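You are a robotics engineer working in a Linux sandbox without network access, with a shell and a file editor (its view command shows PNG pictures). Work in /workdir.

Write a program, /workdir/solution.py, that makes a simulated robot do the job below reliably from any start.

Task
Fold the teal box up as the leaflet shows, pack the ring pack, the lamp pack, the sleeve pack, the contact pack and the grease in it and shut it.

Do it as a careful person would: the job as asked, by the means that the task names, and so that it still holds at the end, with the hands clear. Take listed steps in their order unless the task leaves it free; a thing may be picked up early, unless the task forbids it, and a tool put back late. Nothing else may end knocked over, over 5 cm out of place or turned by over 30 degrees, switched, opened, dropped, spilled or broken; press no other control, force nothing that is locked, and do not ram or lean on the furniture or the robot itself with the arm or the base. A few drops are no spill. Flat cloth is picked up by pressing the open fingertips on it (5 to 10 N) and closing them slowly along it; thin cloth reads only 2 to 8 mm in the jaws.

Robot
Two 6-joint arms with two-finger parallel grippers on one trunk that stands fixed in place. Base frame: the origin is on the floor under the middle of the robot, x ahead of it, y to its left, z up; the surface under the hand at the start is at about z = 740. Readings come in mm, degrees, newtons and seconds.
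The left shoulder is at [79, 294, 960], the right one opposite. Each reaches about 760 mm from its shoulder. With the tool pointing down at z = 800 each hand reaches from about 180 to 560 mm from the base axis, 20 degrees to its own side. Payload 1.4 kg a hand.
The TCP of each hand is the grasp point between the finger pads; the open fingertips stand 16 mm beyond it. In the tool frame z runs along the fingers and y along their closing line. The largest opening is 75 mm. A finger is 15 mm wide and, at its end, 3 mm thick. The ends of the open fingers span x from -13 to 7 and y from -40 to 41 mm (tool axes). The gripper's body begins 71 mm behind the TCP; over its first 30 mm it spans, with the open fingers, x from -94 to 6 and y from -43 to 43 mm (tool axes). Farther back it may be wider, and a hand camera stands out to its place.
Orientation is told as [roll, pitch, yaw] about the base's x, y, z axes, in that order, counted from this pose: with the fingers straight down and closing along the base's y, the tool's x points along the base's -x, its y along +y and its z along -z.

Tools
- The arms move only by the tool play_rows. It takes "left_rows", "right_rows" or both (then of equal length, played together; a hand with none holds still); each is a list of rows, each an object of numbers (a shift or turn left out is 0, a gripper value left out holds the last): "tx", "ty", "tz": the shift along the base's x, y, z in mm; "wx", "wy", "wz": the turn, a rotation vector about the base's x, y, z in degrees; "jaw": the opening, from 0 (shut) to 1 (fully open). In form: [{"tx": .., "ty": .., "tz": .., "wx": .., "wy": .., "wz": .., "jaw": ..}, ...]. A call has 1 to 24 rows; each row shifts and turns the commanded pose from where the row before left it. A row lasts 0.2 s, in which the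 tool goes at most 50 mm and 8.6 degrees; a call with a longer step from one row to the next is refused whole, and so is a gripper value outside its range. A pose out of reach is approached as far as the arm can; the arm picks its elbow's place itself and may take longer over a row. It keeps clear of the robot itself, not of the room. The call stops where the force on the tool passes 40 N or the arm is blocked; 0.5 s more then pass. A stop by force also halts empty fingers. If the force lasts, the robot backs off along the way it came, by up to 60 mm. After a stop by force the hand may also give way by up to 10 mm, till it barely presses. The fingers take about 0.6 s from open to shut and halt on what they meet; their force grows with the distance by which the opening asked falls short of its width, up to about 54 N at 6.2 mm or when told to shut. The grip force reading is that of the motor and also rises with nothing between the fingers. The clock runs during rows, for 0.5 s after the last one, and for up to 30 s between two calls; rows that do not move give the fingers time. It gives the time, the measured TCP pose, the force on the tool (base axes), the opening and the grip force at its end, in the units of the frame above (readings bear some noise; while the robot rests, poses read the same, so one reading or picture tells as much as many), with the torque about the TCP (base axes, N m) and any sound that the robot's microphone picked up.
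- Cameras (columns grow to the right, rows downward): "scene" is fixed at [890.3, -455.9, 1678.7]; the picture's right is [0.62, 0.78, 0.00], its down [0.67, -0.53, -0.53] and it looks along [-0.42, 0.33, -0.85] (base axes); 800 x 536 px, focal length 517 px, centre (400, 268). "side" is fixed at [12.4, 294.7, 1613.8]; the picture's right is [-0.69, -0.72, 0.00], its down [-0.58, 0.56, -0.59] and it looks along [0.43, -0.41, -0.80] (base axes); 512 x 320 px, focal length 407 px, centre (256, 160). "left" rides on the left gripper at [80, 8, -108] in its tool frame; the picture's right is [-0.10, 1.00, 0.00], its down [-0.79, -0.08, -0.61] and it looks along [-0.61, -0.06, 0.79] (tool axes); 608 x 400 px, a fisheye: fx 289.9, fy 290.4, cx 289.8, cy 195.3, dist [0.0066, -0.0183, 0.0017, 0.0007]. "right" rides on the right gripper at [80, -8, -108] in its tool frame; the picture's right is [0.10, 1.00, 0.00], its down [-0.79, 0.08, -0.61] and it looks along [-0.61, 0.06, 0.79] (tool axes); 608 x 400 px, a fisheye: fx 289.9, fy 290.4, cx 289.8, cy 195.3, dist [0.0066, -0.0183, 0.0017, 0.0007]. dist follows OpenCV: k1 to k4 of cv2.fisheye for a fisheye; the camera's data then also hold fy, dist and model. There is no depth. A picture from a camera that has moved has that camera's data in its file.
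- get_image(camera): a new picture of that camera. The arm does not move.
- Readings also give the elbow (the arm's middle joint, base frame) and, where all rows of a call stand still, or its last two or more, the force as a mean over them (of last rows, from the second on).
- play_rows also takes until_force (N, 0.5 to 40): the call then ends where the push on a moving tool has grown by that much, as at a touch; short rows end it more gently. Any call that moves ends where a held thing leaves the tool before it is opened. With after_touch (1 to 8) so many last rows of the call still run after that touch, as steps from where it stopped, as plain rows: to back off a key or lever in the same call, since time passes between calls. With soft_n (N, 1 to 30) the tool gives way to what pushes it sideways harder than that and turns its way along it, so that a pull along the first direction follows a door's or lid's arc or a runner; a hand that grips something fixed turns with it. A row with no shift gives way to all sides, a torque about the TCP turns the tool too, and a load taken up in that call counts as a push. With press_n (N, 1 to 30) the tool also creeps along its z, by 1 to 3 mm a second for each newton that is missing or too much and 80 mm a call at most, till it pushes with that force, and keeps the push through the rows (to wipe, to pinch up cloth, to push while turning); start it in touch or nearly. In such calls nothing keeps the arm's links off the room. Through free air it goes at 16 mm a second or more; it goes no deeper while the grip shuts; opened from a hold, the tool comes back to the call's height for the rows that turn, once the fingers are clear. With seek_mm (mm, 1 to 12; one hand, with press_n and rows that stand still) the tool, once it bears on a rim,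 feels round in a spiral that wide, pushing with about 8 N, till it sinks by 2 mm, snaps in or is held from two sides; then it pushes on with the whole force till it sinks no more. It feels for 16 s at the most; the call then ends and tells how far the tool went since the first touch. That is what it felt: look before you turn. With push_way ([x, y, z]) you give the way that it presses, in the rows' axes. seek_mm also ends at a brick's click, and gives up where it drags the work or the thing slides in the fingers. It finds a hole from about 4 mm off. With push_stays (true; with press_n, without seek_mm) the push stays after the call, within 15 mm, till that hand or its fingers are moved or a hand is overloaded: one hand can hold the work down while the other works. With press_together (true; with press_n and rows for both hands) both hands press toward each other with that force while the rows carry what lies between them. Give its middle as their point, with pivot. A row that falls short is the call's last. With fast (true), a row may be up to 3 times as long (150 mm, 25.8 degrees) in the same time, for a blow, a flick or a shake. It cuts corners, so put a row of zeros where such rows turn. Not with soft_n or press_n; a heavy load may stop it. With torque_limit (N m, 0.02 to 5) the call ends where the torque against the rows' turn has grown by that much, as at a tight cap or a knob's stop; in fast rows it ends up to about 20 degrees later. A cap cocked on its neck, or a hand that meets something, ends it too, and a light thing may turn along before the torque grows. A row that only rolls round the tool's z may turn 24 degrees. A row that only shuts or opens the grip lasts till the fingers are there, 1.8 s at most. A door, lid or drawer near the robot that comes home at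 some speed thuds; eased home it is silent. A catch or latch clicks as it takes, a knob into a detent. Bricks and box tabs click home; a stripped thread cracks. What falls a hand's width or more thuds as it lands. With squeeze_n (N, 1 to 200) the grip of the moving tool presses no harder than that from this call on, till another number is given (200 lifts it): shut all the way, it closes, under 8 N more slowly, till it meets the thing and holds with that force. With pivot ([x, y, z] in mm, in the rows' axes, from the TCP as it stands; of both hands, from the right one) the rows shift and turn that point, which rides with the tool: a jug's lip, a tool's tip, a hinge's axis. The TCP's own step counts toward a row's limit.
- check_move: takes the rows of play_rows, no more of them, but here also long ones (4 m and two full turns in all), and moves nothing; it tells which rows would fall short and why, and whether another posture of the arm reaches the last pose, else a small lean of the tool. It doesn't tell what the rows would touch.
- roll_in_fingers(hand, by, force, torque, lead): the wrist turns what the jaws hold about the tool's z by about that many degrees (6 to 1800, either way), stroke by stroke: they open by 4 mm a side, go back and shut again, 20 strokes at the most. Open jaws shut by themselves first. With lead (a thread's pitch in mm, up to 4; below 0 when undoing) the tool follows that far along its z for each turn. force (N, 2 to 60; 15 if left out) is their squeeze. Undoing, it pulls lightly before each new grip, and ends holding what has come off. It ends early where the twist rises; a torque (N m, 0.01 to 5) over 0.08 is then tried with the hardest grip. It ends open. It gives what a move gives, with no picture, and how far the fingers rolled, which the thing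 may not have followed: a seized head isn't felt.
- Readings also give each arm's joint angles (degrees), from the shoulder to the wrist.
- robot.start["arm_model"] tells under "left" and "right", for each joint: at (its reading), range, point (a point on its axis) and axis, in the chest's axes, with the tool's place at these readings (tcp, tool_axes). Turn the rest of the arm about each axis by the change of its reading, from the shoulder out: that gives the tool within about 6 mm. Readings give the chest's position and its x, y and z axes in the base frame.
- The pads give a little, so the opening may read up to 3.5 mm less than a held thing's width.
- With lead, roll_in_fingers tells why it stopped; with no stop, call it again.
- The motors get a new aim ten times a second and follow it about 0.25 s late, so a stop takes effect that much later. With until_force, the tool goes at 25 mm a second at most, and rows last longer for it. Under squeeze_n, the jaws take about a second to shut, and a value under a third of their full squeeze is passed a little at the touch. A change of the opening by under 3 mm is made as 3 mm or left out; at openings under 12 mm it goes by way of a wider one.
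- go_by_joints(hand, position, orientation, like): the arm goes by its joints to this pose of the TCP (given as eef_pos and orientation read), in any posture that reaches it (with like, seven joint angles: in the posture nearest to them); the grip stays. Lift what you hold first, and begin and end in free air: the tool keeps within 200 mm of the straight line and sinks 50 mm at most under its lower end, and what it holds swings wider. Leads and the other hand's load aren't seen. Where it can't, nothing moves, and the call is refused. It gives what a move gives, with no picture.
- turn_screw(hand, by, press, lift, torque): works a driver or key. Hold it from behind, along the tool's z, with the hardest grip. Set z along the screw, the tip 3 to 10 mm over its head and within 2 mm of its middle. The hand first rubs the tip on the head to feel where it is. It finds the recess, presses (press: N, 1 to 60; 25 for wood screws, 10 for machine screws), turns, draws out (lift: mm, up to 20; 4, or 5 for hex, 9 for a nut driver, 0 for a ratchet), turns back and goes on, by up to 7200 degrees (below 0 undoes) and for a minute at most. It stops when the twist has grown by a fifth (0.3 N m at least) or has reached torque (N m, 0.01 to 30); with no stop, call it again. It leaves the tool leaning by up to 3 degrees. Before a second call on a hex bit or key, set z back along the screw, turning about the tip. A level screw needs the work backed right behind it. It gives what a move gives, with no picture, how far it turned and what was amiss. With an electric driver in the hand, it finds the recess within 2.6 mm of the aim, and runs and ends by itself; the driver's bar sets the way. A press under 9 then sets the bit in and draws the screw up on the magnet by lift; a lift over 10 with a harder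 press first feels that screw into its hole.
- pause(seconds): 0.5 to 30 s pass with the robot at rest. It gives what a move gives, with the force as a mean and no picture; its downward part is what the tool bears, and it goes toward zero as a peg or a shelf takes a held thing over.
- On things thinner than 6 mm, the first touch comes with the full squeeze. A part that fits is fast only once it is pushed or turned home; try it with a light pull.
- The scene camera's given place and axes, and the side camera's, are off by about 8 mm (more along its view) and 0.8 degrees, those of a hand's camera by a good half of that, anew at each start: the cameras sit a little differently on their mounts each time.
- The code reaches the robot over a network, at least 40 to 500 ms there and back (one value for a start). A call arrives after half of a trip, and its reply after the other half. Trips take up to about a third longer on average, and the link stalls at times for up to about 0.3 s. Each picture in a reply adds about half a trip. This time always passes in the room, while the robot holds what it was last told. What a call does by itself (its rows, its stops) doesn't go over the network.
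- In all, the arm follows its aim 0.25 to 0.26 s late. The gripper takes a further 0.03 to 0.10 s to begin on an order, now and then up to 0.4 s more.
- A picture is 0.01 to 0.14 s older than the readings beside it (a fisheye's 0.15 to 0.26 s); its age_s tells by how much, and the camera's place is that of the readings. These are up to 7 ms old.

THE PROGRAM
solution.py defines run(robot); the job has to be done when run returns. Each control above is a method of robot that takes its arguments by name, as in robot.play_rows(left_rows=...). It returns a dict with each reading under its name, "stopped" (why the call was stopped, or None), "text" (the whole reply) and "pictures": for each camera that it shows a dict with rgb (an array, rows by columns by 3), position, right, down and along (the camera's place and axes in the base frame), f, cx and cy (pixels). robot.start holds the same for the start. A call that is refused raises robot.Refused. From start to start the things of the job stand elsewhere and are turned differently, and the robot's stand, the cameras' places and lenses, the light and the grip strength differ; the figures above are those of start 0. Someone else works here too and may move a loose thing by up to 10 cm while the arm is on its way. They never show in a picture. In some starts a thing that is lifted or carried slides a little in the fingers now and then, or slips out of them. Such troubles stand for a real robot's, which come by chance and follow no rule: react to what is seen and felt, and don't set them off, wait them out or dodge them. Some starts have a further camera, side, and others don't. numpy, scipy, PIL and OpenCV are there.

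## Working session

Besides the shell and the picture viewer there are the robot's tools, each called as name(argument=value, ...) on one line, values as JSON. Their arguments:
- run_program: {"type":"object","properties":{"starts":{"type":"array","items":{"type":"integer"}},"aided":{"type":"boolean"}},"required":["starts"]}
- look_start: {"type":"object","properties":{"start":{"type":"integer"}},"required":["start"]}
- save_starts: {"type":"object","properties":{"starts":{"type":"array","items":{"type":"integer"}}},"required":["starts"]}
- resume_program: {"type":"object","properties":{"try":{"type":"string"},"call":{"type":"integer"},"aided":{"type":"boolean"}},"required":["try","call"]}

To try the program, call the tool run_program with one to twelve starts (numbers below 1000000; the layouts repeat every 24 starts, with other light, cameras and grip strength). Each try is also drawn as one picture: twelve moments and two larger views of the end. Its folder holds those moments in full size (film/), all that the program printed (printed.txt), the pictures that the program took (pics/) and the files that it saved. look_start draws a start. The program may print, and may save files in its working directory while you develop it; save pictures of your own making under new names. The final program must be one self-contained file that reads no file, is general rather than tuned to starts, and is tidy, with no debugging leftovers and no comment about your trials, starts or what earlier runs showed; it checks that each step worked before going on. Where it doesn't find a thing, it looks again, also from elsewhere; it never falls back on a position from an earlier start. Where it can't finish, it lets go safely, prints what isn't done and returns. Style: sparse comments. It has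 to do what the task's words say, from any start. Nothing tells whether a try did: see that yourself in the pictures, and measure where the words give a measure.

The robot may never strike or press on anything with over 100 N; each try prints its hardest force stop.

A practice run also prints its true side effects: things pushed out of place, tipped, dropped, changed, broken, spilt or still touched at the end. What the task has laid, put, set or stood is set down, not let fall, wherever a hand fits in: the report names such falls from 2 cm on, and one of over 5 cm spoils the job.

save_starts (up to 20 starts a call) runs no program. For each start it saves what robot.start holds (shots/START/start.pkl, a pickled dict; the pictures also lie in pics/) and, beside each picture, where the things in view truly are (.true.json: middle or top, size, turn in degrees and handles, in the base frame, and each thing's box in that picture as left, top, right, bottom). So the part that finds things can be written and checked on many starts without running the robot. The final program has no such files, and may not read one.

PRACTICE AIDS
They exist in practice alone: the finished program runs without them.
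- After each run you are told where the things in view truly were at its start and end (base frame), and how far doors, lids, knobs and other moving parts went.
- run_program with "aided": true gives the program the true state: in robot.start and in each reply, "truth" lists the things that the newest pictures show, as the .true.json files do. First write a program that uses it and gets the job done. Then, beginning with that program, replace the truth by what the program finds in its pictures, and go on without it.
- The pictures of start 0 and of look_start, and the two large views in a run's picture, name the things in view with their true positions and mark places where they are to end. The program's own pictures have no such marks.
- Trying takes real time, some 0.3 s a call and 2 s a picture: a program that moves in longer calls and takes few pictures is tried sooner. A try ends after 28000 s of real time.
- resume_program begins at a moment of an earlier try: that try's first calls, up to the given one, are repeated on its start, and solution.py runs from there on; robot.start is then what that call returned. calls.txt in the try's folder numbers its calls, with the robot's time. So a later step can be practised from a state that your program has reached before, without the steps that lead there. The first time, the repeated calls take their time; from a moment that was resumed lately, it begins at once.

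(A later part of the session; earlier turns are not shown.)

```bash
cd /workdir; cat src/g_job.py src/b_model.py src/c_vision.py
```

```text
# ---------------------------------------------------------------- the job

class Job(Folder):
    def let_go(self):
        """Opens whatever grips, draws the hands back along their fingers and takes them away."""
        self.holding.clear()
        for h in HANDS:
            with contextlib.suppress(Trouble):
                self.relax(h)
                self.go(**{h: [Way(), Way()]}, step=15)
                self.relax(h)
                jaw = 75 if self.opening(h) > 1 else None
                clear = backed(Way(self.tip(h), self.axes.T @ self.want[h].R, at=TIP), 35, jaw)
                away = [clear, Way(clear.point + Z * max(110 - clear.point[2], 0))] if self.tip(h)[2] < 110 else []
                self.go(**{h: [Way(jaw=jaw)] * 4 + away}, step=20, squeeze_n=200)
        for h in HANDS:
            with contextlib.suppress(Trouble, self.robot.Refused):
                self.park(h)
                self.restate(h)

    def persist(self, what, step, done=None, tries=3):
        """Repeats a step till it shows as done. Without a check, getting through it is enough."""
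        self.doing = what
        for _ in range(tries):
            try:
                step()
                if done is None or done():
                    return
            except Trouble as trouble:
                print(f"{what}: {trouble}")
                self.let_go()
                for h, moved in zip(HANDS if self.clicks else HANDS[::-1], (20, 0)):
                    self.look(h, 0, 140 if h == "right" else -20, moved)
                    self.park(h)
                if done and done():
                    return
        raise Trouble("it failed every time")

    def stands(self, name, least):
        return lambda: self.angles[name] > least

    def fold_tray(self):
        for s in END:
            self.persist(f"raising the {END[s]} side", lambda: self.twist(s), self.stands(END[s] + " side", 42), 4)
        for s in END:
            self.persist(f"creasing the {END[s]} side", lambda: self.set_side(s), self.stands(END[s] + " side", 67 - 3 * s))
        for t, ear in ((1, " back ear"), (-1, " front ear")):
            for s in (-1, 1):
                self.persist(f"folding the {END[s]}{ear}", lambda: self.fold_ear(s, t), self.stands(END[s] + ear, 35))
        self.persist("rolling the front wall over", self.lock_front, lambda: self.clicks > 0, 5)

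    def fold_lid(self):
        for name, *how in (("near wing", (421, -135, 193), (-19, 12), (11, 1), 0, 125),
                           ("flap", (437, -31, 164), (0, 20), (0, 2), 3, 134),
                           ("far wing", (460, -43, 141), (45, 0), (2, 7), 14, 135)):
            self.persist(f"bending the {name}", lambda: self.bend(name, *how), self.stands(name, 48))
        self.persist("creasing the back ears", self.set_back_ears)
        self.persist("creasing the wings", self.set_wings, lambda: min(self.angles["near wing"], self.angles["far wing"]) > 84)
        self.persist("raising the back wall", self.raise_back, self.stands("back", 15))

    def pack(self, name):
        """What has slipped from the fingers and fallen into the tray is taken up again and set in its place."""
        for _ in range(6):
            self.face_tray()
            if not self.take_up(name, range(0, 36, 7)):
                if self.packed(name):
                    return
                self.set_aside(name, region(oblong(self.state[BOX], -125, -115, 125, 380)))
                continue
            slot = vec(*GOODS[name][4], CARD)

            def ways(pitch):
                return [Way(slot + Z * up, tool(90, pitch, 90), at=TIP) for up in (5, 80)]

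            lean = np.degrees(np.arccos(-self.want["left"].R[2, 2]))
            pitch, = self.easiest("left", ways, lambda pitch: abs(pitch - lean) / 7, (7, 14, 21))
            set_down = self.carry_to(name, self.world(slot), self.axes @ tool(90, pitch, 90), 78)
            self.fly(left=[Way(jaw=75)] + self.above("left", slot))
            if not self.find(name, [self.view("left")], TABLE + CARD, 7):
                self.hunt(name)
            if set_down and self.packed(name):
                return
        raise Trouble(f"the {name} could not be packed")

    def work(self):
        self.doing = "finding the things"
        self.survey()
        self.persist("clearing the table", self.clear_bench, tries=5)
        self.fold_tray()
        self.fold_lid()
        for name in GOODS:
            self.persist(f"packing the {name}", lambda: self.pack(name), lambda: self.packed(name))
        self.persist("shutting the lid", self.shut, self.is_shut, 4)
        self.park(*HANDS)


def run(robot):
    job = Job(robot)
    try:
        job.work()
    except Exception as trouble:
        with contextlib.suppress(robot.Refused):
            job.let_go()
        print(f"Not done: {job.doing} ({trouble}), and all that comes after it.")
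# ---------------------------------------------------------------- the box and the goods
# Box frame: origin under the middle of the base, x to the near side, y to the lid.

def mirrored(half):
    return half + [(-x, y) for x, y in half[::-1]]


END = {1: "near", -1: "far"}
PANELS = {  # parent, a point of the crease, bearing away from the crease, outline
    "base": (None, (0, 0), 0, mirrored([(101.5, -86.8), (101.5, 86.4)])),
    "front": ("base", (0, -86.8), 270, mirrored([(102, -86.8), (102, -139.7)])),
    "rim": ("front", (0, -139.7), 270, mirrored([(98.5, -139.7), (98.5, -146.5)])),
    "inner": ("rim", (0, -146.5), 270,
              mirrored([(98.5, -146.5), (96, -198.5), (74, -198.5), (72, -201.5), (41, -201.5), (39, -198.5)])),
    "back": ("base", (0, 86.4), 90, mirrored([(102, 86.4), (102, 139.2)])),
    "lid": ("back", (0, 139.2), 90, mirrored([(97.1, 139.2), (97.1, 303)])),
    "flap": ("lid", (0, 303), 90, mirrored([(92, 303), (81, 350)])),
}
for s, end in END.items():
    PANELS[end + " side"] = ("base", (101.5 * s, 0), 90 - 90 * s,
                             [(x * s, y) for x, y in ((101.5, -84), (155, -84), (155, 84), (101.5, 84))])
    PANELS[end + " wing"] = ("lid", (97.1 * s, 240), 90 - 90 * s, [
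        (x * s, y) for x, y in ((97.1, 146), (110, 151), (122, 162), (133, 178), (143, 198), (143, 281), (97.1, 297))])
    for t, which in ((-1, " front ear"), (1, " back ear")):
        PANELS[end + which] = (end + " side", (124 * s, 83 * t), 90 * t, [
            (x * s, y * t) for x, y in ((105, 83), (105, 143.5), (143, 143.5), (153.5, 123), (153.5, 83))])
NAMES = list(PANELS)
CARD = 3.0

GOODS = {  # length, width, height, hue, place in the box
    "ring pack": (66, 48, 20, 214, (-48, 37)),
    "lamp pack": (66, 40, 22, 47, (1, -31)),
    "sleeve pack": (60, 36, 20, 3, (-56, -34)),
    "contact pack": (64, 32, 18, 268, (57, -32)),
    "grease": (49, 49, 21, 139, (46, 40)),
}


def crease(name):
    _, point, out, _ = PANELS[name]
    return vec(*point, CARD / 2), out


class Blank:
    """Points round the edge of each panel, and where they go as the creases turn."""

    def __init__(self):
        self.parent = [NAMES.index(PANELS[n][0] or n) for n in NAMES]
        self.pivot = np.array([crease(n)[0] for n in NAMES])
        self.axis = np.array([heading(crease(n)[1] - 90) for n in NAMES])
        self.carries = np.eye(len(NAMES), dtype=bool)
        rings = []
        for k, name in enumerate(NAMES):
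            self.carries[k] |= self.carries[self.parent[k]]
            corners = np.array([(x, y, CARD / 2) for x, y in PANELS[name][3]])
            rings.append(np.concatenate([np.linspace(a, b, int(np.linalg.norm(b - a) / 7) + 1, endpoint=False)
                                         for a, b in zip(corners, np.roll(corners, -1, 0))]))
        self.points = np.concatenate(rings)
        self.panel = np.repeat(np.arange(len(rings)), [len(r) for r in rings])
        self.rings = [np.flatnonzero(self.panel == k) for k in range(len(rings))]
        self.after = np.concatenate([np.roll(r, -1) for r in self.rings])
        self.before = np.concatenate([np.roll(r, 1) for r in self.rings])

    def fold(self, origin, axes, angles):
        """The points, and each panel's axes and pivot. angles[0] belongs to the base and is idle."""
        R, t = [axes], [origin]
        for k in range(1, len(NAMES)):
            j = self.parent[k]
            R.append(R[j] @ turn(self.axis[k], angles[k]))
            t.append(t[j] + (R[j] - R[k]) @ self.pivot[k])
        R, t = np.array(R), np.array(t)
        return (np.einsum("nij,nj->ni", R[self.panel], self.points) + t[self.panel], R,
                np.einsum("nij,nj->ni", R, self.pivot) + t)


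BLANK = Blank()
# ---------------------------------------------------------------- pictures

def sample(image, uv):
    return ndimage.map_coordinates(image, [uv[..., 1], uv[..., 0]], order=1, mode="nearest")


def largest_patches(mask, count):
    _, labels, stats, _ = cv2.connectedComponentsWithStats(mask)
    return [labels == k + 1 for k in np.argsort(-stats[1:, cv2.CC_STAT_AREA])[:count]]


class View:
    """A picture, sorted into card and background. A camera's pose is (place, axes as columns)."""

    def __init__(self, picture, hand=None, arm=None):
        self.picture, self.hand = picture, hand
        self.pose = vec(*picture["position"]), np.array([picture[k] for k in ("right", "down", "along")], float).T
        if hand:
            self.q = arm.q
            p, R = arm.fk(arm.q)
            self.mount = (self.pose[0] - p) @ R, R.T @ self.pose[1]
        self.rgb = cv2.GaussianBlur(picture["rgb"].astype(np.float32), (0, 0), .8)
        self.hue, self.sat, self.val = cv2.split(cv2.cvtColor(self.rgb, cv2.COLOR_RGB2HSV))
        beige = (self.hue > 15) & (self.hue < 80) & (self.sat > .04) & (self.sat < .5)
        bright = self.val[beige & (self.val > 90)]
        self.light = np.median(bright) if bright.size else 150
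        self.ground = beige & (self.val > .38 * self.light)
        self.teal = (abs(self.hue - 180) < 19) & (self.sat > .33) & (self.val > .1 * self.light)
        self.vote = (self.teal * 1.0 - self.ground)[::2, ::2].astype(np.float32)

    def project(self, P, pose):
        c, k = (P - pose[0]) @ pose[1], self.picture
        if k.get("model") == "fisheye":
            r = np.hypot(c[..., 0], c[..., 1]) + 1e-9
            angle = np.arctan2(r, c[..., 2])
            scale = angle * np.polyval([*k["dist"][::-1], 1], np.minimum(angle, 1.4) ** 2) / r
        else:
            scale = 1 / np.maximum(c[..., 2], 20)
        return c[..., :2] * scale[..., None] * (k["f"], k.get("fy", k["f"])) + (k["cx"], k["cy"])

    def onto(self, uv, pose, z):
        """Where the pixel's ray meets a level plane."""
        k = self.picture
        xy = (uv - (k["cx"], k["cy"])) / (k["f"], k.get("fy", k["f"]))
        r = np.hypot(*xy) + 1e-9
        ray = pose[1] @ np.r_[xy, r / np.tan(r) if k.get("model") == "fisheye" else 1]
        return pose[0] + ray * (z - pose[0][2]) / min(ray[2], -.02)

    def inside(self, uv, margin=2):
        return ((uv > margin) & (uv < np.array(self.val.shape[::-1]) - 1 - margin)).all(-1)

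    def edges(self):
        """Points where card borders on background, with the outward normals."""
        mask = self.teal.astype(np.uint8)
        loops = [c[:, 0] for c in cv2.findContours(mask, cv2.RETR_LIST, cv2.CHAIN_APPROX_NONE)[0] if len(c) > 40]
        uv = np.concatenate(loops + [np.zeros((1, 2))]).astype(float)
        gy, gx = np.gradient(cv2.GaussianBlur(mask.astype(np.float32), (0, 0), 1.5))
        normal = -np.stack([sample(gx, uv), sample(gy, uv)], 1)
        normal /= np.linalg.norm(normal, axis=1)[:, None] + 1e-9
        steps = np.arange(-3.5, 3.6, .5)
        red = sample(self.rgb[..., 0], uv[:, None] + normal[:, None] * steps[:, None])
        rise = np.clip((red - red[:, :1]) / np.maximum(red[:, -1:] - red[:, :1], 1), 0, 1)
        good = (red[:, -1] > red[:, 0] + 15) & (sample(self.ground * 1.0, uv + 4 * normal) > .5) & self.inside(uv, 4)
        offset = 3.5 - (rise[:, 1:] + rise[:, :-1]).sum(1) / 4
        return (uv + normal * offset[:, None])[good], normal[good]

    def cover(self, uv, shrink=1):
        mask = np.zeros(self.teal[::shrink, ::shrink].shape, np.uint8)
        corners = np.round(uv * 4 / shrink).astype(np.int32)
        for ring in BLANK.rings:
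            cv2.fillPoly(mask, [corners[ring]], 1, shift=2)
        return mask

    def overlap(self, P, pose):
        return float(self.vote.ravel() @ self.cover(self.project(P, pose), 2).ravel())

    def outline(self, P, R, pose):
        """The blank's silhouette: indices of its points, their places on the card's face and outward normals."""
        uv = self.project(P, pose)
        along = uv[BLANK.after] - uv[BLANK.before]
        normal = along[:, ::-1] * (1, -1) / (np.linalg.norm(along, axis=1)[:, None] + 1e-9)
        mask = self.cover(uv)
        ahead, behind = (sample(mask, uv + normal * d) > 0 for d in (2.5, -2.5))
        index = np.flatnonzero((ahead != behind) & self.inside(uv, 5))
        normal = normal[index] * np.where(ahead[index], -1, 1)[:, None]
        half = R[BLANK.panel[index], :, 2] * CARD / 2
        outward = np.sign(((self.project(P[index] + half, pose) - uv[index]) * normal).sum(1))
        return index, P[index] + half * outward[:, None], normal

    def spot(self, name, pose, z):
        """Places (misfit, x, y, yaw) where one of the goods may lie at height z."""
        length, width, height, hue, _ = GOODS[name]
        off = abs(wrap(self.hue - hue))
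        mask = (off < 17) & (self.sat > (.58 if name == "lamp pack" else .36)) & (self.val > .16 * self.light)
        mask = cv2.medianBlur(mask.astype(np.uint8), 3)
        joined = cv2.dilate(mask, np.ones((7, 7), np.uint8))
        without_leads = cv2.morphologyEx(ndimage.binary_fill_holes(joined).astype(np.uint8), cv2.MORPH_OPEN,
                                         cv2.getStructuringElement(cv2.MORPH_ELLIPSE, (23, 23)))
        ways = np.array([heading(a)[:2] for a in range(0, 360, 15)])
        if length == width:
            body = np.array([heading(a) * width / 2 + Z * h for a in range(0, 360, 15) for h in (height - 6, height)])
        else:
            body = np.array([(x * length, y * width, h) for x in (-.5, .5) for y in (-.5, .5) for h in (1, height)])
        found = []
        for patch in largest_patches(joined, 4) + largest_patches(without_leads, 2):
            uv = np.argwhere(patch & (mask > 0))[:, ::-1]
            if not len(uv):
                continue
            middle = self.onto(uv.mean(0), pose, z + height * .8)
            scale = np.linalg.norm(middle - pose[0]) / self.picture["f"]
            if not .12 < len(uv) * scale ** 2 / (length * width) < 2:
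                continue
            reach = (uv @ ways.T).max(0) + 1

            def misfit(x):
                P = body @ turn(Z, x[2]).T + (x[0], x[1], z)
                return ((self.project(P, pose) @ ways.T).max(0) - reach) * scale

            fits = [least_squares(misfit, (*middle[:2], yaw), loss="soft_l1", max_nfev=12)
                    for yaw in ((0,) if length == width else (0, 60, 120))]
            best = min(fits, key=lambda f: f.cost)
            found.append((float(np.sqrt(np.mean(best.fun ** 2))), *best.x))
        return sorted(found)


# ---------------------------------------------------------------- keeping track

ARM_DOUBT = [.4, .7, .7, 4, 1.3, 2.8, 3, 3, 3, 4, 3, 4, .4, .4, .4]
FINGERTIPS = np.array([(6, -39.3, 13), (6, 39.3, 13)])
SLOT = {"left": slice(0, 15), "right": slice(15, 30)}
BOX, SHAKE, LIFT, BENDS = slice(30, 33), slice(33, 39), slice(39, 42), slice(42, None)


class Eyes(Motion):
    """Fits the blank's outline to each picture. One Kalman filter holds both arms' errors and the box's place."""

    def __init__(self, robot):
        super().__init__(robot)
        self.state = np.zeros(33)
        self.cov = np.diag(np.square(ARM_DOUBT * 2 + [300, 300, 90]))
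        self.angles = dict.fromkeys(NAMES, 0.0)
        self.doubt = dict.fromkeys(NAMES, .7)

    def view(self, h):
        return View(self.call("get_image", camera=h)["pictures"][h], h, self.arms[h])

    def camera(self, view, state=None):
        state = self.state if state is None else state
        if not view.hand:
            return view.pose
        errors = state[SLOT[view.hand]]
        p, R = self.arms[view.hand].true_pose(view.q, errors)
        return p + R @ (view.mount[0] + errors[9:12]), R @ rotvec(errors[12:]) @ view.mount[1]

    def put(self, x, y, yaw):
        self.state[BOX] = x, y, yaw
        self.origin, self.axes = vec(x, y, TABLE), turn(Z, yaw)

    def believe(self, state, cov):
        self.state, self.cov = state, cov
        self.put(*state[BOX])
        for h, arm in self.arms.items():
            arm.errors = state[SLOT[h]].copy()

    def unsure(self, mm):
        self.cov[BOX, BOX] += np.diag([mm, mm, mm / 2.5]) ** 2

    def expect(self, name, angle, doubt):
        self.angles[name], self.doubt[name] = angle, doubt

    @staticmethod
    def folded(x):
        z, roll, pitch = x[LIFT]
        return BLANK.fold(vec(x[30], x[31], TABLE + z), turn(Z, x[32]) @ rotvec(vec(roll, pitch, 0)), x[BENDS])

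    def search(self, view, x, spread):
        """Moves and folds the blank, one number at a time, till it covers what is teal."""
        pose, x, start = self.camera(view, x), x.copy(), x.copy()
        free = [k for k in range(30, len(x)) if (k < 33 and spread[k] > 1) or (k >= 42 and spread[k] > 9)]

        def score(x):
            return view.overlap(self.folded(x)[0], pose) - 6 * np.sum(((x - start)[free] / spread[free]) ** 2)

        best = score(x)
        for share in (1, .5, .25):
            for _ in range(8):
                before = best
                for k in free:
                    for step in np.array((1, -1) if k < 33 else (1, -1, 2, -2)) * share * min(spread[k], 12 if k == 32 else 40):
                        trial = x.copy()
                        trial[k] += step
                        if (value := score(trial)) > best:
                            best, x = value, trial
                if best == before:
                    break
        return x, best

    def fit(self, view, rough=False):
        """Takes in one picture. False, and nothing is changed, if the outline doesn't fit."""
        shake = [.8] * 3 + [.2] * 3 if view.hand else [9] * 3 + [.9] * 3
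        lift = [.3, .1, .1] if max(self.angles.values()) < 40 else [1.5, .8, .8]
        prior = np.r_[self.state, np.zeros(9), [self.angles[n] for n in NAMES]]
        spread = np.r_[np.sqrt(np.diag(self.cov)), shake, lift, [self.doubt[n] for n in NAMES]]
        weight = np.diag(spread ** -2.0)
        weight[:33, :33] = np.linalg.inv(self.cov)
        x = self.search(view, prior, spread)[0]
        uv, normal = view.edges()
        if len(uv) < 60:
            return False
        tree = cKDTree(np.c_[uv, normal * 12])
        twist = np.zeros((6, len(x)))
        twist[:, SHAKE] = np.eye(6)
        for turn_no, scale in enumerate((30, 20, 14, 10) * bool(rough) + (8, 6, 5, 4, 3, 2, 2, 1.5, 1.5, 1.2)):
            place, axes = self.camera(view, x)
            if view.hand and turn_no % 5 == 0:
                for k in range(len(x))[SLOT[view.hand]]:
                    p, R = self.camera(view, x + .2 * (np.arange(len(x)) == k))
                    twist[:, k] = np.r_[p - place, logrot(R @ axes.T)] / .2
            pose = place + x[SHAKE][:3], rotvec(x[SHAKE][3:]) @ axes
            P, R, pivots = self.folded(x)
            index, P, n = view.outline(P, R, pose)
            at = view.project(P, pose)
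            apart, nearest = tree.query(np.c_[at, n * 12])
            miss = ((at - uv[nearest]) * n).sum(1)
            trust = (apart < 3 * scale + 4) / (1 + (miss / scale) ** 2) ** 2
            g = np.stack([((view.project(P + e * .1, pose) - at) * n).sum(1) / .1 for e in (X, Y, Z)], 1)
            lever = np.radians(np.cross(P - vec(x[30], x[31], TABLE), g))
            J = -np.c_[g, np.radians(np.cross(P - pose[0], g))] @ twist
            J[:, BOX], J[:, LIFT] = np.c_[g[:, :2], lever[:, 2]], np.c_[g[:, 2], (lever @ R[0])[:, :2]]
            hinge = np.einsum("kij,kj->ki", R, BLANK.axis)
            J[:, BENDS] = np.radians(np.cross(P, g) @ hinge.T - g @ np.cross(hinge, pivots).T) * BLANK.carries[BLANK.panel[index]]
            J[:, BENDS.start] = 0
            w = trust / max(.7, scale / 3) ** 2 / max(1, trust.sum() / 50)
            H = weight + J.T @ (J * w[:, None])
            x = x - np.linalg.solve(H, J.T @ (w * miss) + weight @ (x - prior))
        outside, inside = (sample(view.vote, (at + n * d) / 2) for d in (5, -5))
        matched = (apart < 7) & (abs(miss) < 2.5)
        against = ~matched & ((outside > .5) | (inside < -.5))
        if matched.sum() < 25 or against.sum() > .6 * matched.sum():
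            return False
        cov = np.linalg.inv(H)
        self.believe(x[:33], cov[:33, :33])
        for name, angle, variance in zip(NAMES, x[BENDS], np.diag(cov)[BENDS]):
            self.expect(name, angle, min(self.doubt[name], 3 * np.sqrt(variance) + 2))
        return True

    def sight_fingertips(self, views):
        """The open fingertips in a hand's own pictures tell how its camera sits."""
        view, seen = views[0], []
        brightest = np.max([v.val / v.light for v in views], 0)
        for uv in view.project(FINGERTIPS, view.mount):
            window = uv + np.stack(np.meshgrid(np.arange(-24, 24, .25), np.arange(-24, 30, .25)), -1)
            labels = ndimage.label(sample(brightest, window) < .3)[0]
            dark = window[labels == np.bincount(labels[-1], minlength=2)[1:].argmax() + 1]
            if not len(dark):
                return
            seen.append(dark[dark[:, 1] < dark[:, 1].min() + 3].mean(0))

        def misfit(state):
            errors = state[SLOT[view.hand]]
            return (view.project(FINGERTIPS, (view.mount[0] + errors[9:12], rotvec(errors[12:]) @ view.mount[1])) - seen).ravel()

        miss = misfit(self.state)
        J = np.transpose([misfit(self.state + step * .1) - miss for step in np.eye(33)]) / .1
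        weight = np.linalg.inv(J @ self.cov @ J.T + .5 * np.eye(4))
        if miss @ weight @ miss < 30:
            gain = self.cov @ J.T @ weight
            self.believe(self.state - gain @ miss, self.cov - gain @ J @ self.cov)

    def discover(self, view):
        """Looks for the flat blank anywhere in the picture."""
        patches = largest_patches(view.teal.astype(np.uint8), 1)
        if not patches:
            return False
        middle = view.onto(np.argwhere(patches[0]).mean(0)[::-1], self.camera(view), TABLE)
        x, spread = np.r_[self.state, np.zeros(9 + len(NAMES))], np.zeros(42 + len(NAMES))
        spread[BOX] = 40
        tries = []
        for yaw in range(0, 360, 30):
            x[BOX] = *(middle - 70 * heading(yaw + 90))[:2], yaw
            tries.append(self.search(view, x, spread))
        self.put(*max(tries, key=lambda t: t[1])[0][BOX])
        return self.fit(view, rough=True)
```

```bash
cd /workdir; cat dev/build.py; cat dev/sum.sh; cat dev/ed.py; ls dev runs | head -150
```

```text
"""dev: exec the src parts into one namespace and add logging"""
import glob,os,re,sys,pickle,time,inspect
def source(parts=None):
    return '\n\n'.join(open(f).read() for f in sorted(glob.glob('/workdir/src/[a-z]_*.py')) if parts is None or os.path.basename(f)[0] in parts)
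TN={'right front ear':('RFe','near front ear'),'left front ear':('LFe','far front ear'),'right back ear':('RBe','near back ear'),'left back ear':('LBe','far back ear'),'right side':('R','near side'),'left side':('L','far side'),'front wall':('F','front'),'wall top':('T','rim'),'inner wall':('I','inner'),'back wall':('B','back'),'lid':('Lid','lid'),'right lid wing':('Rw','near wing'),'left lid wing':('Lw','far wing'),'lid flap':('Flap','flap')}
SH={v[1]:v[0] for v in TN.values()}
SKIP=('play','go','fly','call','urge','shut_jaws','pinch','view','<lambda>','<genexpr>','<listcomp>')
def logged(Base,ns,HELP=False,RESUME=None,UNTIL=None,LIMIT=150,FAULTS={}):
    import numpy as np
    np.set_printoptions(precision=1,suppress=True,linewidth=200)
    wrap=ns['wrap']; BOX=ns['BOX']
    class G(Base):
        def __init__(s,robot):
            sys.stdout=open('out.txt','w',buffering=1); s.no=int(re.search(r'start(\d+)',os.getcwd()).group(1)); s.T={}; s.n=0; s.pics=[]; s.seen=[]; s.states={}; s.old={}; s.stepno=0; s.t0=time.time(); s.npic=0; s.skip=0
            if RESUME:
                run,s.skip=RESUME; s.robot=robot
                d=pickle.loads(pickle.load(open(glob.glob(f'/workdir/runs/{run}_*/states.pkl')[0] if len(run)==3 else f'/workdir/runs/{run}/states.pkl','rb'))[s.skip])
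                s.want={h:ns['Way']() for h in ns['HANDS']}; s.arms={h:ns['Arm'](h) for h in ns['HANDS']}
                for h,w in d.pop('want').items(): s.want[h].__dict__.update(w)
                for h,m in d.pop('arms').items(): s.arms[h].__dict__.update(m)
                s.__dict__.update(d); s.stepno=0
            else: super().__init__(robot)
        def survey(s):
            if not s.skip:
                super().survey()
                print('edge',s.edge,'goods',{n[:2]:s.gerr(n) for n in s.goods}); pickle.dump((s.bare,s.tall,s.goods,s.edge),open('map.pkl','wb')); s.save()
        def gerr(s,n):
            if n not in s.T: return s.goods[n].round()
            t=s.T[n]; return np.r_[s.goods[n][:2]-t['centre'][:2],wrap(2*(s.goods[n][2]-t['yaw']))/2*(n!='grease')].round().astype(int)
        def find(s,name,views,*a,**k):
            r=super().find(name,views,*a,**k)
            if len(views)==1: print('  find',name,(s.goods[name].round(),s.gerr(name)) if r else 'NONE')
            return r
        def persist(s,what,*a,**k):
            s.stepno+=1
            if s.stepno<s.skip: return
            s.states[s.stepno]=pickle.dumps(dict({k:v for k,v in s.__dict__.items() if k not in('robot','pics','states','read','want','arms','skip','t0','npic')},want={h:w.__dict__ for h,w in s.want.items()},arms={h:m.__dict__ for h,m in s.arms.items()},read={k:v for k,v in s.read.items() if k!='pictures'}))
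            s.save()
            if UNTIL and (s.stepno>=UNTIL if isinstance(UNTIL,int) else UNTIL in what) or os.path.exists('stop'): raise StopIteration
            print(f"== {s.stepno} {what} after #{s.n} real {(time.time()-s.t0)/60:.0f}")
            return super().persist(what,*a,**k)
        def fault(s,name):
            f=s.__dict__.setdefault('faults',list(FAULTS.get(s.no,())))
            if name in f: f.remove(name); print('FAULT',name); return True
        def roll_front(s):
            super().roll_front()
            if s.fault('spring'): raise ns['Trouble']('injected')
        def go(s,*a,**k):
            f=sys._getframe(1).f_code.co_name
            if f=='turn_inner_wall_down' and (s.fault('mid') or k['left'][0].jaw==36 and s.fault('late') or k['left'][0].jaw==0 and s.fault('low')): raise ns['Trouble']('injected')
            if f=='roll_front' and len(k.get('right',()))==2 and k['right'][0] is k['right'][1] and s.fault('early'): raise ns['Trouble']('injected')
            return super().go(*a,**k)
        def pack(s,name):
            if name=='contact pack' and s.fault('shove'): s.move_tray(425,-95,180); s.park('right'); s.leave_wall()
            return super().pack(name)
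        def urge(s,h,way,u,*a):
            if h=='left' and 'shut' in s.doing and s.fault('tuck'): return
            return super().urge(h,way,u,*a)
        def trim(s,h):
            if 'packing' in s.doing and sys._getframe(1).f_code.co_name=='carry_to' and s.fault('carry'): raise ns['Trouble']('injected')
            return super().trim(h)
        def take(s,r):
            if 'truth' in r: s.seen=[t['name'] for t in r['truth']]
            for t in r.get('truth',[]): s.T[t['name']]=t
            return super().take(r)
        def true_angles(s): return {TN[n[9:]][1]:t['now'] for n,t in s.T.items() if n[9:] in TN and 'now' in t and n in s.seen}
        def fit(s,view,rough=False):
            pre=pickle.dumps((s.state,s.cov,s.angles,s.doubt)); s.quality=(0,0)
            ok=super().fit(view,rough); b=s.T.get('teal box'); A=s.true_angles()
            s.pics.append(dict(pic={k:v for k,v in view.picture.items() if k!='rgb'},png=ns['cv2'].imencode('.png',view.picture['rgb'])[1],hand=view.hand,q=getattr(view,'q',None),pre=pre,rough=rough,n=s.n,box=b and (*b['centre'][:2],b['yaw']),A=A,T={n:s.T[n] for n in ns['GOODS'] if n in s.T}))
            o=f"  fit {view.hand} {'ok' if ok else 'BAD'} {s.quality[0]}/{s.quality[1]}"
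            if b:
                e=np.r_[s.state[BOX][:2]-b['centre'][:2],wrap(s.state[32]-b['yaw'])]; bad={n:a for n,a in A.items() if abs(s.angles[n]-a)>7}
                o+=f" e{e} "+' '.join(f"{SH[n]}:{s.angles[n]:.0f}/{a:.0f}" for n,a in bad.items())
                if HELP and s.stepno:
                    if not ok or np.hypot(*e[:2])>12 or abs(e[2])>3:
                        o+=' HELPED'; s.state,s.cov,_,_=pickle.loads(pre); s.cov[30:,:]=0; s.cov[:,30:]=0; s.cov[BOX,BOX]=np.diag([9,9,1.]); s.put(*b['centre'][:2],b['yaw']); ok=True
                        for h,m in s.arms.items(): m.errors=s.state[ns['SLOT'][h]].copy()
                    s.angles.update(bad)
            else: o+=f" {s.state[BOX]} "+' '.join(f"{SH[n]}:{a:.0f}" for n,a in s.angles.items() if n!='base' and abs(a-s.old.get(n,0))>5); s.old.update(s.angles)
            print(re.sub(r' +',' ',o).replace('[ ','[')); return ok
        def call(s,name,**a):
            if os.path.exists('halt') or time.time()-s.t0>LIMIT*60: raise StopIteration
            r=super().call(name,**a); s.n+=1
            if name=='get_image': return r
            r['text']=re.sub(r'stops so far.*','',r['text'])
            ex=[l[:110] for l in r['text'].split('\n') if l and not re.match(r'(time|left_|right_|chest|left joints|right joints|stopped|taken)',l)]
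            hs=[h for h in s.arms if h+'_rows' in a]
            f=sys._getframe(1)
            while f.f_code.co_name in SKIP: f=f.f_back
            o=f"#{s.n} {f.f_code.co_name} t={s.read['time']:.0f} {'STOP '+r['stopped'][:70] if r.get('stopped') else ''} {ex or ''}"
            for h in hs:
                w=s.want[h]; t=s.tip(h,w.at); o+=f" {h[0]}{t.round().astype(int)} e{(t-s.local(w.point)).round().astype(int)} F{(s.read[h+'_ft_force']@s.axes).round().astype(int)} o{s.read[h+'_opening']:.0f}/{s.read[h+'_finger_force']:.0f}"
            b=s.T.get('teal box')
            if b:
                d=f"{b['centre'][0]:.0f},{b['centre'][1]:.0f},{b['yaw']%360:.0f}"+(f" t{b['tilt']} z{b['centre'][2]:.0f}" if b['tilt'] or b['centre'][2]>742 else '')
                o+=' | '+(d if d!=s.old.get('box') else '')+' '; s.old['box']=d
                now={SH[n]:round(v) for n,v in s.true_angles().items()}
                now.update({n[:2]:'{:.0f},{:.0f},{:.0f}'.format(*s.T[n]['centre'])+(f"t{s.T[n]['tilt']}" if s.T[n]['tilt'] else '') for n in ns['GOODS'] if n in s.T})
                o+=' '.join(f"{k}={v}" for k,v in now.items() if v!=s.old.get(k,0)); s.old.update(now)
            print(re.sub(r' +',' ',o).replace('[ ','['),flush=True)
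            return r
        def save(s): pickle.dump(s.pics,open('pics.pkl','wb')); pickle.dump(s.states,open('states.pkl','wb'))
        def work(s):
            try: super().work(); print('DONE real',(time.time()-s.t0)/60)
            except StopIteration: print('HALTED')
            except ns['Trouble']: raise
            except Exception: import traceback; traceback.print_exc(file=sys.stdout)
            finally: s.save()
    return G
def make(**k):
    """writes a dev solution.py: frozen source + logging"""
    open('/workdir/solution.py','w').write(source().replace("        if matched.sum() < 25","        self.quality = matched.sum(), against.sum()\n        if matched.sum() < 25")+f"\n\nimport sys; sys.path.insert(0,'/workdir/dev'); import build; Job=build.logged(Job,globals(),**{k!r})\n")
if __name__=='__main__':
    if sys.argv[1:]==['final']: open('/workdir/solution.py','w').write(source())
    else: make(**eval('dict('+','.join(sys.argv[1:])+')'))
#!/bin/bash
# usage: sum.sh NNN  -> steps, troubles, bad fits
for d in /workdir/runs/$1_*; do echo "--- $(basename $d)"; grep -h "^==\|^[a-zA-Z]\|BAD\|HELPED\|STOP\|leant\|heard\|Error" $d/out.txt | grep -v "^edge" | sed 's/^== \([0-9]*\) .* after #\([0-9]*\).*/[\1@\2]/' | cut -c1-${2:-130} | tr '\n' ' '; echo; done
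def sub(p,*pairs):
    p='/workdir/src/'+p; s=open(p).read()
    for a,b in pairs:
        assert s.count(a)==1,(p,a,s.count(a)); s=s.replace(a,b)
    open(p,'w').write(s)
dev:
__pycache__
aik.py
b1.py
brief.py
build.py
cache
cal.pkl
cal.py
cal2.py
cal3.py
cal4.py
calib.py
clash.py
col.py
e1.py
e15.py
e2.py
e3.py
e4.py
ed.py
ev.py
exp.py
flat.py
geom.py
jumps.py
kin.py
lay.py
m.py
mont.py
p17.py
p_.py
pl.py
r1.py
reach.py
rect.npy
rect.py
rig.py
rig2.py
s1.py
s2.py
s3.py
s4.py
s5.py
s6.py
scan.py
st10.py
st11.py
stiff.py
stub.py
sum.sh
sw.py
t.py
t2.py
t3.py
t4.py
t5.py
top.py
top2.py
util.py
v1.py
v2.py
v3.py
v4.py
v6.py
x.py

runs:
003_start0
004_start7
004_start8
005_start13
005_start32
005_start5
005_start7
005_start8
006_start104
006_start32
006_start56
006_start8
006_start80
007_start56
007_start8
007_start80
008_start56
008_start8
008_start80
009_start56
009_start8
009_start80
010_start56
010_start8
011_start80
012_start80
013_start80
014_start80
015_start80
016_start8
017_start56
017_start8
017_start80
018_start8
018_start80
019_start8
020_start8
020_start80
021_start56
021_start80
022_start80
023_start56
024_start104
024_start56
024_start80
025_start104
025_start56
025_start80
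026_start104
026_start80
027_start80
028_start104
029_start104
029_start56
029_start80
030_start104
030_start56
030_start80
031_start104
031_start56
031_start8
031_start80
032_start104
032_start8
033_start8
033_start80
034_start8
034_start80
035_start104
035_start56
035_start8
035_start80
036_start8
037_start8
038_start8
039_start8
040_start8
040_start80
041_start80
042_start80
043_start80
044_start80
```

```bash
cd /workdir; ls runs/081_start308; grep -n "^==" runs/081_start308/out.txt; awk '/^== 17/,0' runs/081_start308/out.txt | cut -c1-210 | head -150
```

```text
calls.txt
film
film.png
map.pkl
out.txt
pics
pics.pkl
printed.txt
solution.py
states.pkl
18:== 1 clearing the table after #13 real 1
56:== 2 raising the near side after #50 real 5
99:== 3 raising the far side after #92 real 11
132:== 4 creasing the near side after #124 real 15
148:== 5 creasing the far side after #139 real 17
161:== 6 folding the far back ear after #151 real 19
167:== 7 folding the near back ear after #156 real 20
173:== 8 folding the far front ear after #161 real 21
181:== 9 folding the near front ear after #168 real 22
187:== 10 rolling the front wall over after #173 real 23
286:== 11 bending the near wing after #268 real 39
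305:== 12 bending the flap after #286 real 42
319:== 13 bending the far wing after #299 real 44
333:== 14 creasing the back ears after #312 real 47
345:== 15 creasing the wings after #323 real 49
373:== 16 raising the back wall after #350 real 53
393:== 17 packing the ring pack after #369 real 57
458:== 18 packing the lamp pack after #432 real 61
479:== 19 packing the sleeve pack after #452 real 63
497:== 20 packing the contact pack after #469 real 64
514:== 21 packing the grease after #485 real 65
537:== 22 shutting the lid after #507 real 66
== 17 packing the ring pack after #369 real 57
#370 look t=729 l[26 -110 173] e[2 -3 -2] F[-1 2 -1] o40/0 | 
 fit left ok 191/1 e[-1.2 -0.6 0.3] 
#372 fetch t=734 l[-322 23 66] e[2 -2 1] F[9 -6 2] o0/42 | Lid=1 Flap=65
#373 fetch t=739 l[-260 -38 17] e[6 -4 -93] F[-2 3 -1] o0/42 | ri=620,137,750 gr=562,165,751
#374 fetch t=741 l[-264 -36 103] e[2 -2 -7] F[-1 1 -2] o0/42 | 
#375 hunt t=745 l[-191 -113 172] e[-1 -3 -3] F[-5 5 2] o75/0 | 
  find ring pack (array([619., 136., 112.]), array([-1, -1,  0]))
#377 fetch t=748 l[-261 -34 67] e[0 0 2] F[5 -3 1] o0/39 | 
#378 fetch t=754 l[-200 -97 18] e[4 -4 -92] F[-2 1 -1] o0/39 | ri=542,160,750 la=491,119,751 sl=427,186,750 gr=485,191,750
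#379 fetch t=756 l[-202 -96 106] e[2 -3 -4] F[0 0 -1] o0/39 | ri=541,160,750
#380 hunt t=760 l[-153 -146 175] e[1 -2 0] F[0 -1 -1] o75/0 | 
  find ring pack (array([541., 159., 113.]), array([ 0, -1,  1]))
#382 take_up t=762 l[-206 -91 90] e[1 -1 0] F[-6 6 1] o75/0 | 
#383 take_up t=763 l[-205 -91 41] e[2 -1 3] F[0 -1 1] o75/0 | 
  find ring pack (array([540., 161., 111.]), array([-1,  1, -1]))
#385 take_up t=765 l[-206 -92 38] e[1 0 4] F[0 2 1] o75/0 | 
#386 take_up t=766 l[-207 -93 16] e[0 -1 0] F[1 0 1] o75/0 | 
#387 take_up t=767 l[-208 -93 14] e[-1 -2 7] F[5 -5 5] o75/0 | ri=542,160,750
#388 take_up t=768 l[-209 -92 -1] e[-2 0 0] F[0 -1 1] o75/0 | la=490,115,751
#389 take_up t=771 l[-208 -92 -2] e[-1 0 -1] F[3 -1 2] o49/16 | gr=484,191,750
#390 carry_to t=773 l[-205 -95 34] e[3 -3 -6] F[6 -6 -1] o49/16 | ri=539,161,786t1 sl=425,186,750 gr=482,194,750
#391 carry_to t=774 l[-194 -128 31] e[2 -2 -5] F[4 -2 -1] o49/16 | ri=513,184,782t1
#392 carry_to t=775 l[-197 -125 27] e[0 1 3] F[1 0 2] o49/16 | ri=517,183,778t2
#393 carry_to t=777 l[-209 -115 10] e[-12 11 14] F[4 -4 6] o47/16 | ri=533,182,762t20 sl=424,186,750 gr=487,192,758t20
#394 carry_to t=779 ["left hand out of reach, approached as far as the arm can: row 1 (row 1: the arm can't take that pose from this"] l[-211 -114 11] e[-2 1 -94] F[1 0 0] o57/0 | ri=534,182,761t21 gr=486,199,7
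packing the ring pack: a pose was out of reach
#395 let_go t=780 l[-204 -120 -1] e[7 -6 -12] F[-1 2 3] o57/0 | 
#396 let_go t=782 l[-178 -146 87] e[15 -15 -23] F[0 0 -2] o75/0 | 
#397 let_go t=783 r[280 301 191] e[-2 2 1] F[1 -1 0] o0/42 | 
#398 let_go t=785 r[278 304 192] e[-2 2 1] F[1 -1 -1] o0/42 | 
#399 park t=786 l[-79 -327 170] e[12 -11 -20] F[-3 3 1] o75/0 | 
#400 restate t=787 | 
#401 park t=788 r[284 299 190] e[-3 2 0] F[-2 2 -3] o0/42 | 
#402 restate t=789 | 
#403 look t=791 l[24 -90 176] e[2 -2 1] F[1 -2 -1] o75/0 | 
 fit left ok 177/3 e[-1.4 -1.2 0.1] 
#405 park t=794 l[-90 -316 189] e[1 1 -1] F[1 0 0] o75/0 | 
#406 look t=796 r[73 130 176] e[2 0 1] F[0 0 0] o0/41 | 
 fit right ok 241/1 e[-1.9 -0.7 -0. ] 
#408 park t=798 r[283 300 189] e[-2 1 -1] F[0 -1 0] o0/42 | 
#409 look t=801 l[24 -112 176] e[0 -5 1] F[2 -1 -1] o75/0 | 
 fit left ok 175/3 e[-1.7 -1.9 0.1] 
#411 take_up t=803 l[-208 -95 89] e[-1 -2 -1] F[6 -5 -1] o75/0 | 
#412 take_up t=804 l[-209 -92 42] e[-2 1 4] F[0 -1 0] o75/0 | 
  find ring pack (array([532., 174.,  -2.]), array([-2, -8, 11]))
#414 rise t=806 l[-209 -93 105] e[0 -1 -5] F[0 -1 -1] o75/0 | 
#415 take_up t=808 l[-208 -109 92] e[-1 0 2] F[1 -1 1] o75/0 | 
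#416 take_up t=810 l[-208 -109 42] e[-1 1 4] F[-1 0 1] o75/0 | 
  find ring pack (array([540., 183., -16.]), array([ 6,  1, -3]))
#418 rise t=812 l[-207 -109 105] e[0 -1 -5] F[1 -2 -1] o75/0 | 
#419 take_up t=813 l[-218 -112 93] e[0 0 3] F[5 -3 0] o75/0 | 
#420 take_up t=815 l[-220 -112 42] e[-1 0 4] F[2 -1 0] o75/0 | 
  find ring pack (array([537., 177., -11.]), array([ 3, -5,  2]))
#422 take_up t=816 l[-214 -111 35] e[-1 -2 1] F[-1 0 0] o75/0 | 
#423 take_up t=817 l[-214 -107 20] e[-2 3 4] F[-1 1 0] o75/0 | 
#424 take_up t=818 l[-213 -107 10] e[0 2 3] F[-7 6 -2] o75/0 | 
#425 take_up t=822 l[-211 -107 8] e[1 2 1] F[-3 3 -1] o50/16 | ri=532,177,761t21 gr=485,199,750
#426 carry_to t=824 l[-210 -108 92] e[1 -1 -2] F[-5 4 -1] o50/16 | ri=530,177,846t22
#427 carry_to t=826 l[-47 34 95] e[1 -3 2] F[-2 3 -1] o50/16 | ri=457,-25,846t15
#428 carry_to t=827 l[-47 36 37] e[1 -1 0] F[5 -8 0] o50/16 | ri=459,-26,789t15
#429 carry_to t=829 l[-47 39 10] e[1 2 2] F[-3 7 0] o50/16 | ri=461,-27,761t14
#430 carry_to t=831 l[-47 39 99] e[-1 1 -6] F[-2 5 -2] o57/0 | ri=460,-26,753
#431 pack t=833 l[-22 -29 177] e[0 1 -1] F[-1 2 0] o75/0 | 
  find ring pack (array([459., -28., 127.]), array([-1, -2, -1]))
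== 18 packing the lamp pack after #432 real 61
#433 look t=835 l[23 -108 173] e[-1 -1 -2] F[-1 2 1] o75/0 | 
 fit left ok 179/2 e[-2. -2.4 0. ] 
#435 take_up t=837 l[-158 -75 89] e[0 1 -1] F[6 -8 0] o75/0 | 
#436 take_up t=839 l[-159 -75 40] e[-1 1 2] F[0 1 0] o75/0 | 
  find lamp pack (array([488., 117., -19.]), array([-2,  2,  1]))
#438 rise t=840 l[-159 -76 105] e[0 -1 -5] F[2 -3 -2] o75/0 | 
#439 take_up t=842 l[-140 -83 87] e[1 -2 -3] F[0 -1 -1] o75/0 | 
#440 take_up t=844 l[-142 -80 41] e[-1 2 3] F[0 1 1] o75/0 | 
  find lamp pack (array([488., 115., -20.]), array([-2,  0,  0]))
#442 take_up t=845 l[-142 -78 37] e[-2 1 3] F[0 1 0] o75/0 | 
#443 take_up t=846 l[-139 -79 16] e[1 0 0] F[0 -1 1] o75/0 | 
#444 take_up t=847 l[-140 -77 10] e[0 3 3] F[-4 4 0] o75/0 | 405,-20,209 B=38 ri=459,-26,753
#445 take_up t=851 l[-138 -80 7] e[1 0 0] F[-4 5 -1] o40/16 | 404,-21,210 ri=458,-26,753 la=491,115,751
#446 carry_to t=852 l[-137 -83 87] e[2 -3 -6] F[3 -7 -2] o40/16 | 403,-22,210 ri=457,-27,753 la=488,117,831t1
#447 carry_to t=855 l[2 -33 88] e[1 -2 -4] F[1 -4 -2] o40/16 | la=389,2,829t1
#448 carry_to t=856 l[2 -31 38] e[1 0 2] F[0 1 2] o40/16 | la=390,1,781t1
#449 carry_to t=858 l[2 -28 20] e[1 3 12] F[2 -9 6] o39/16 | 404,-23,210 ri=462,-29,753 la=393,-3,765t17
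#450 carry_to t=860 l[0 -28 99] e[-1 0 -6] F[3 -7 -1] o49/0 | la=393,-3,764t18
#451 pack t=862 l[25 -98 177] e[1 0 -1] F[0 1 1] o75/0 | 
  find lamp pack (array([399., -12., 121.]), array([ 6, -9,  1]))
== 19 packing the sleeve pack after #452 real 63
#453 look t=863 l[26 -107 175] e[2 0 0] F[0 2 1] o75/0 | 
 fit left ok 188/3 e[-0.9 -0.1 0.3] 
#455 take_up t=865 l[-136 -162 93] e[-3 2 3] F[-1 1 2] o75/0 | 
#456 take_up t=867 l[-133 -164 39] e[-1 0 1] F[-1 0 0] o75/0 | 
  find sleeve pack (array([423., 186., -11.]), array([-1,  0,  0]))
#458 take_up t=869 l[-123 -173 31] e[0 -2 -3] F[-2 1 -1] o75/0 | 
#459 take_up t=870 l[-125 -168 20] e[-2 3 4] F[0 -1 1] o75/0 | 
#460 take_up t=870 l[-123 -169 12] e[0 2 5] F[1 0 2] o75/0 | 
#461 take_up t=871 l[-124 -169 6] e[-1 2 5] F[3 -3 2] o75/0 | 
#462 take_up t=875 l[-123 -170 4] e[0 1 3] F[1 -2 1] o35/16 | 
#463 carry_to t=877 l[-123 -171 86] e[-1 -1 -4] F[-2 3 -2] o35/16 | sl=424,186,831t1
#464 carry_to t=879 l[-60 -34 90] e[-4 0 0] F[5 -8 -1] o35/16 | sl=437,35,835t1
#465 carry_to t=881 l[-58 -33 34] e[-2 1 1] F[-4 7 -2] o35/16 | sl=438,35,778t1
#466 carry_to t=882 l[-57 -35 8] e[-1 -1 3] F[-4 6 1] o35/16 | sl=435,35,753
#467 carry_to t=885 l[-56 -39 99] e[1 -4 -6] F[0 3 -2] o45/0 | 
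#468 pack t=887 l[-28 -97 176] e[-1 2 -2] F[-1 1 0] o75/0 | 
  find sleeve pack (array([440.,  25., 119.]), array([  5, -10,  -3]))
== 20 packing the contact pack after #469 real 64
#470 look t=888 l[21 -109 174] e[0 -1 -1] F[-1 2 1] o75/0 | 
 fit left ok 188/3 e[-2.1 -1.2 0.2] T:73/80
#472 take_up t=891 l[-23 -206 87] e[2 0 -3] F[0 1 -1] o75/0 | 
#473 take_up t=893 l[-24 -203 40] e[0 3 2] F[0 1 1] o75/0 | 
  find contact pack (array([324., 168.,  32.]), array([3, 2, 0]))
#475 take_up t=894 l[-27 -205 34] e[3 0 0] F[2 -1 1] o75/0 | 
#476 take_up t=895 l[-32 -204 17] e[-3 1 1] F[-1 5 -1] o75/0 | 
#477 take_up t=896 l[-32 -204 9] e[-3 2 2] F[0 0 1] o75/0 | 
#478 take_up t=901 l[-32 -205 7] e[-3 1 0] F[0 1 -1] o31/16 | 
#479 carry_to t=902 l[-32 -208 91] e[0 -3 -3] F[-1 2 -1] o31/17 | co=319,168,832t1
#480 carry_to t=905 l[56 -34 92] e[-1 -2 0] F[1 -6 -2] o31/16 | co=334,-17,833t1
#481 carry_to t=906 l[57 -32 37] e[0 0 1] F[1 -7 1] o31/17 | co=335,-19,778t1
#482 carry_to t=908 l[56 -31 11] e[-1 1 3] F[-1 6 2] o31/16 | co=335,-19,752
#483 carry_to t=911 l[55 -31 100] e[-1 0 -5] F[-1 -1 -1] o41/0 | 
#484 pack t=912 l[63 -67 175] e[-1 0 -3] F[0 -1 -2] o75/0 | 
  find contact pack (array([338., -27., 120.]), array([ 3, -8, -1]))
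== 21 packing the grease after #485 real 65
#486 look t=914 l[24 -108 173] e[2 0 -2] F[0 2 1] o75/0 | 
 fit left ok 193/3 e[-1.4 -0.4 0.4] T:73/80
#488 take_up t=917 l[-253 -56 93] e[3 0 3] F[8 -8 0] o75/0 | 
#489 take_up t=918 l[-257 -55 43] e[0 1 5] F[0 0 1] o75/0 | 
  find grease NONE
#491 rise t=920 l[-256 -55 107] e[0 0 -3] F[-3 3 -1] o75/0 | 
#492 hunt t=922 l[-184 -133 175] e[-2 0 0] F[-1 2 0] o75/0 | 
  find grease (array([485., 200.,   2.]), array([0, 1, 0]))
#494 take_up t=924 l[-184 -151 92] e[0 0 2] F[1 -1 -1] o75/0 | 
#495 take_up t=925 l[-185 -150 42] e[-1 1 4] F[1 1 2] o75/0 | 
  find grease (array([483., 202.,  60.]), array([-2,  3,  0]))
#497 take_up t=927 l[-184 -152 37] e[0 2 3] F[0 1 1] o75/0 | 
#498 take_up t=928 l[-184 -155 16] e[-1 -2 0] F[-2 3 1] o75/0 | 
#499 take_up t=929 l[-183 -155 6] e[0 -1 -1] F[1 -1 2] o75/0 | 
#500 take_up t=932 l[-182 -157 3] e[1 -3 -4] F[7 -5 1] o48/16 | gr=482,198,751
#501 carry_to t=933 l[-180 -160 86] e[1 -3 -4] F[1 -1 -3] o48/17 | gr=479,200,832t1
#502 carry_to t=936 l[48 40 90] e[2 0 1] F[0 -6 0] o48/16 | gr=384,-88,834
#503 carry_to t=937 l[49 40 35] e[3 0 3] F[0 -1 1] o48/16 | gr=383,-88,780
#504 carry_to t=938 l[45 41 9] e[-1 1 5] F[0 0 3] o48/16 | gr=387,-86,754
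#505 carry_to t=941 l[45 39 97] e[0 -2 -8] F[0 -2 -2] o58/0 | 
#506 pack t=942 l[58 -31 175] e[0 0 -3] F[-1 4 0] o75/0 | 
  find grease (array([385., -88.,  -1.]), array([-2, -2,  0]))
== 22 shutting the lid after #507 real 66
#508 look t=944 l[23 -108 172] e[1 0 -3] F[1 2 0] o75/0 | 
 fit left ok 187/3 e[-1. 0.2 0.4] T:72/80
#510 shut t=946 l[9 -124 119] e[-1 1 -1] F[-2 2 0] o70/0 | 
#511 shut t=948 l[9 -88 48] e[-1 0 2] F[1 -3 0] o70/0 | 
#512 slip_under_lid t=951 r[124 247 147] e[-1 0 2] F[1 0 1] o0/41 | 
```

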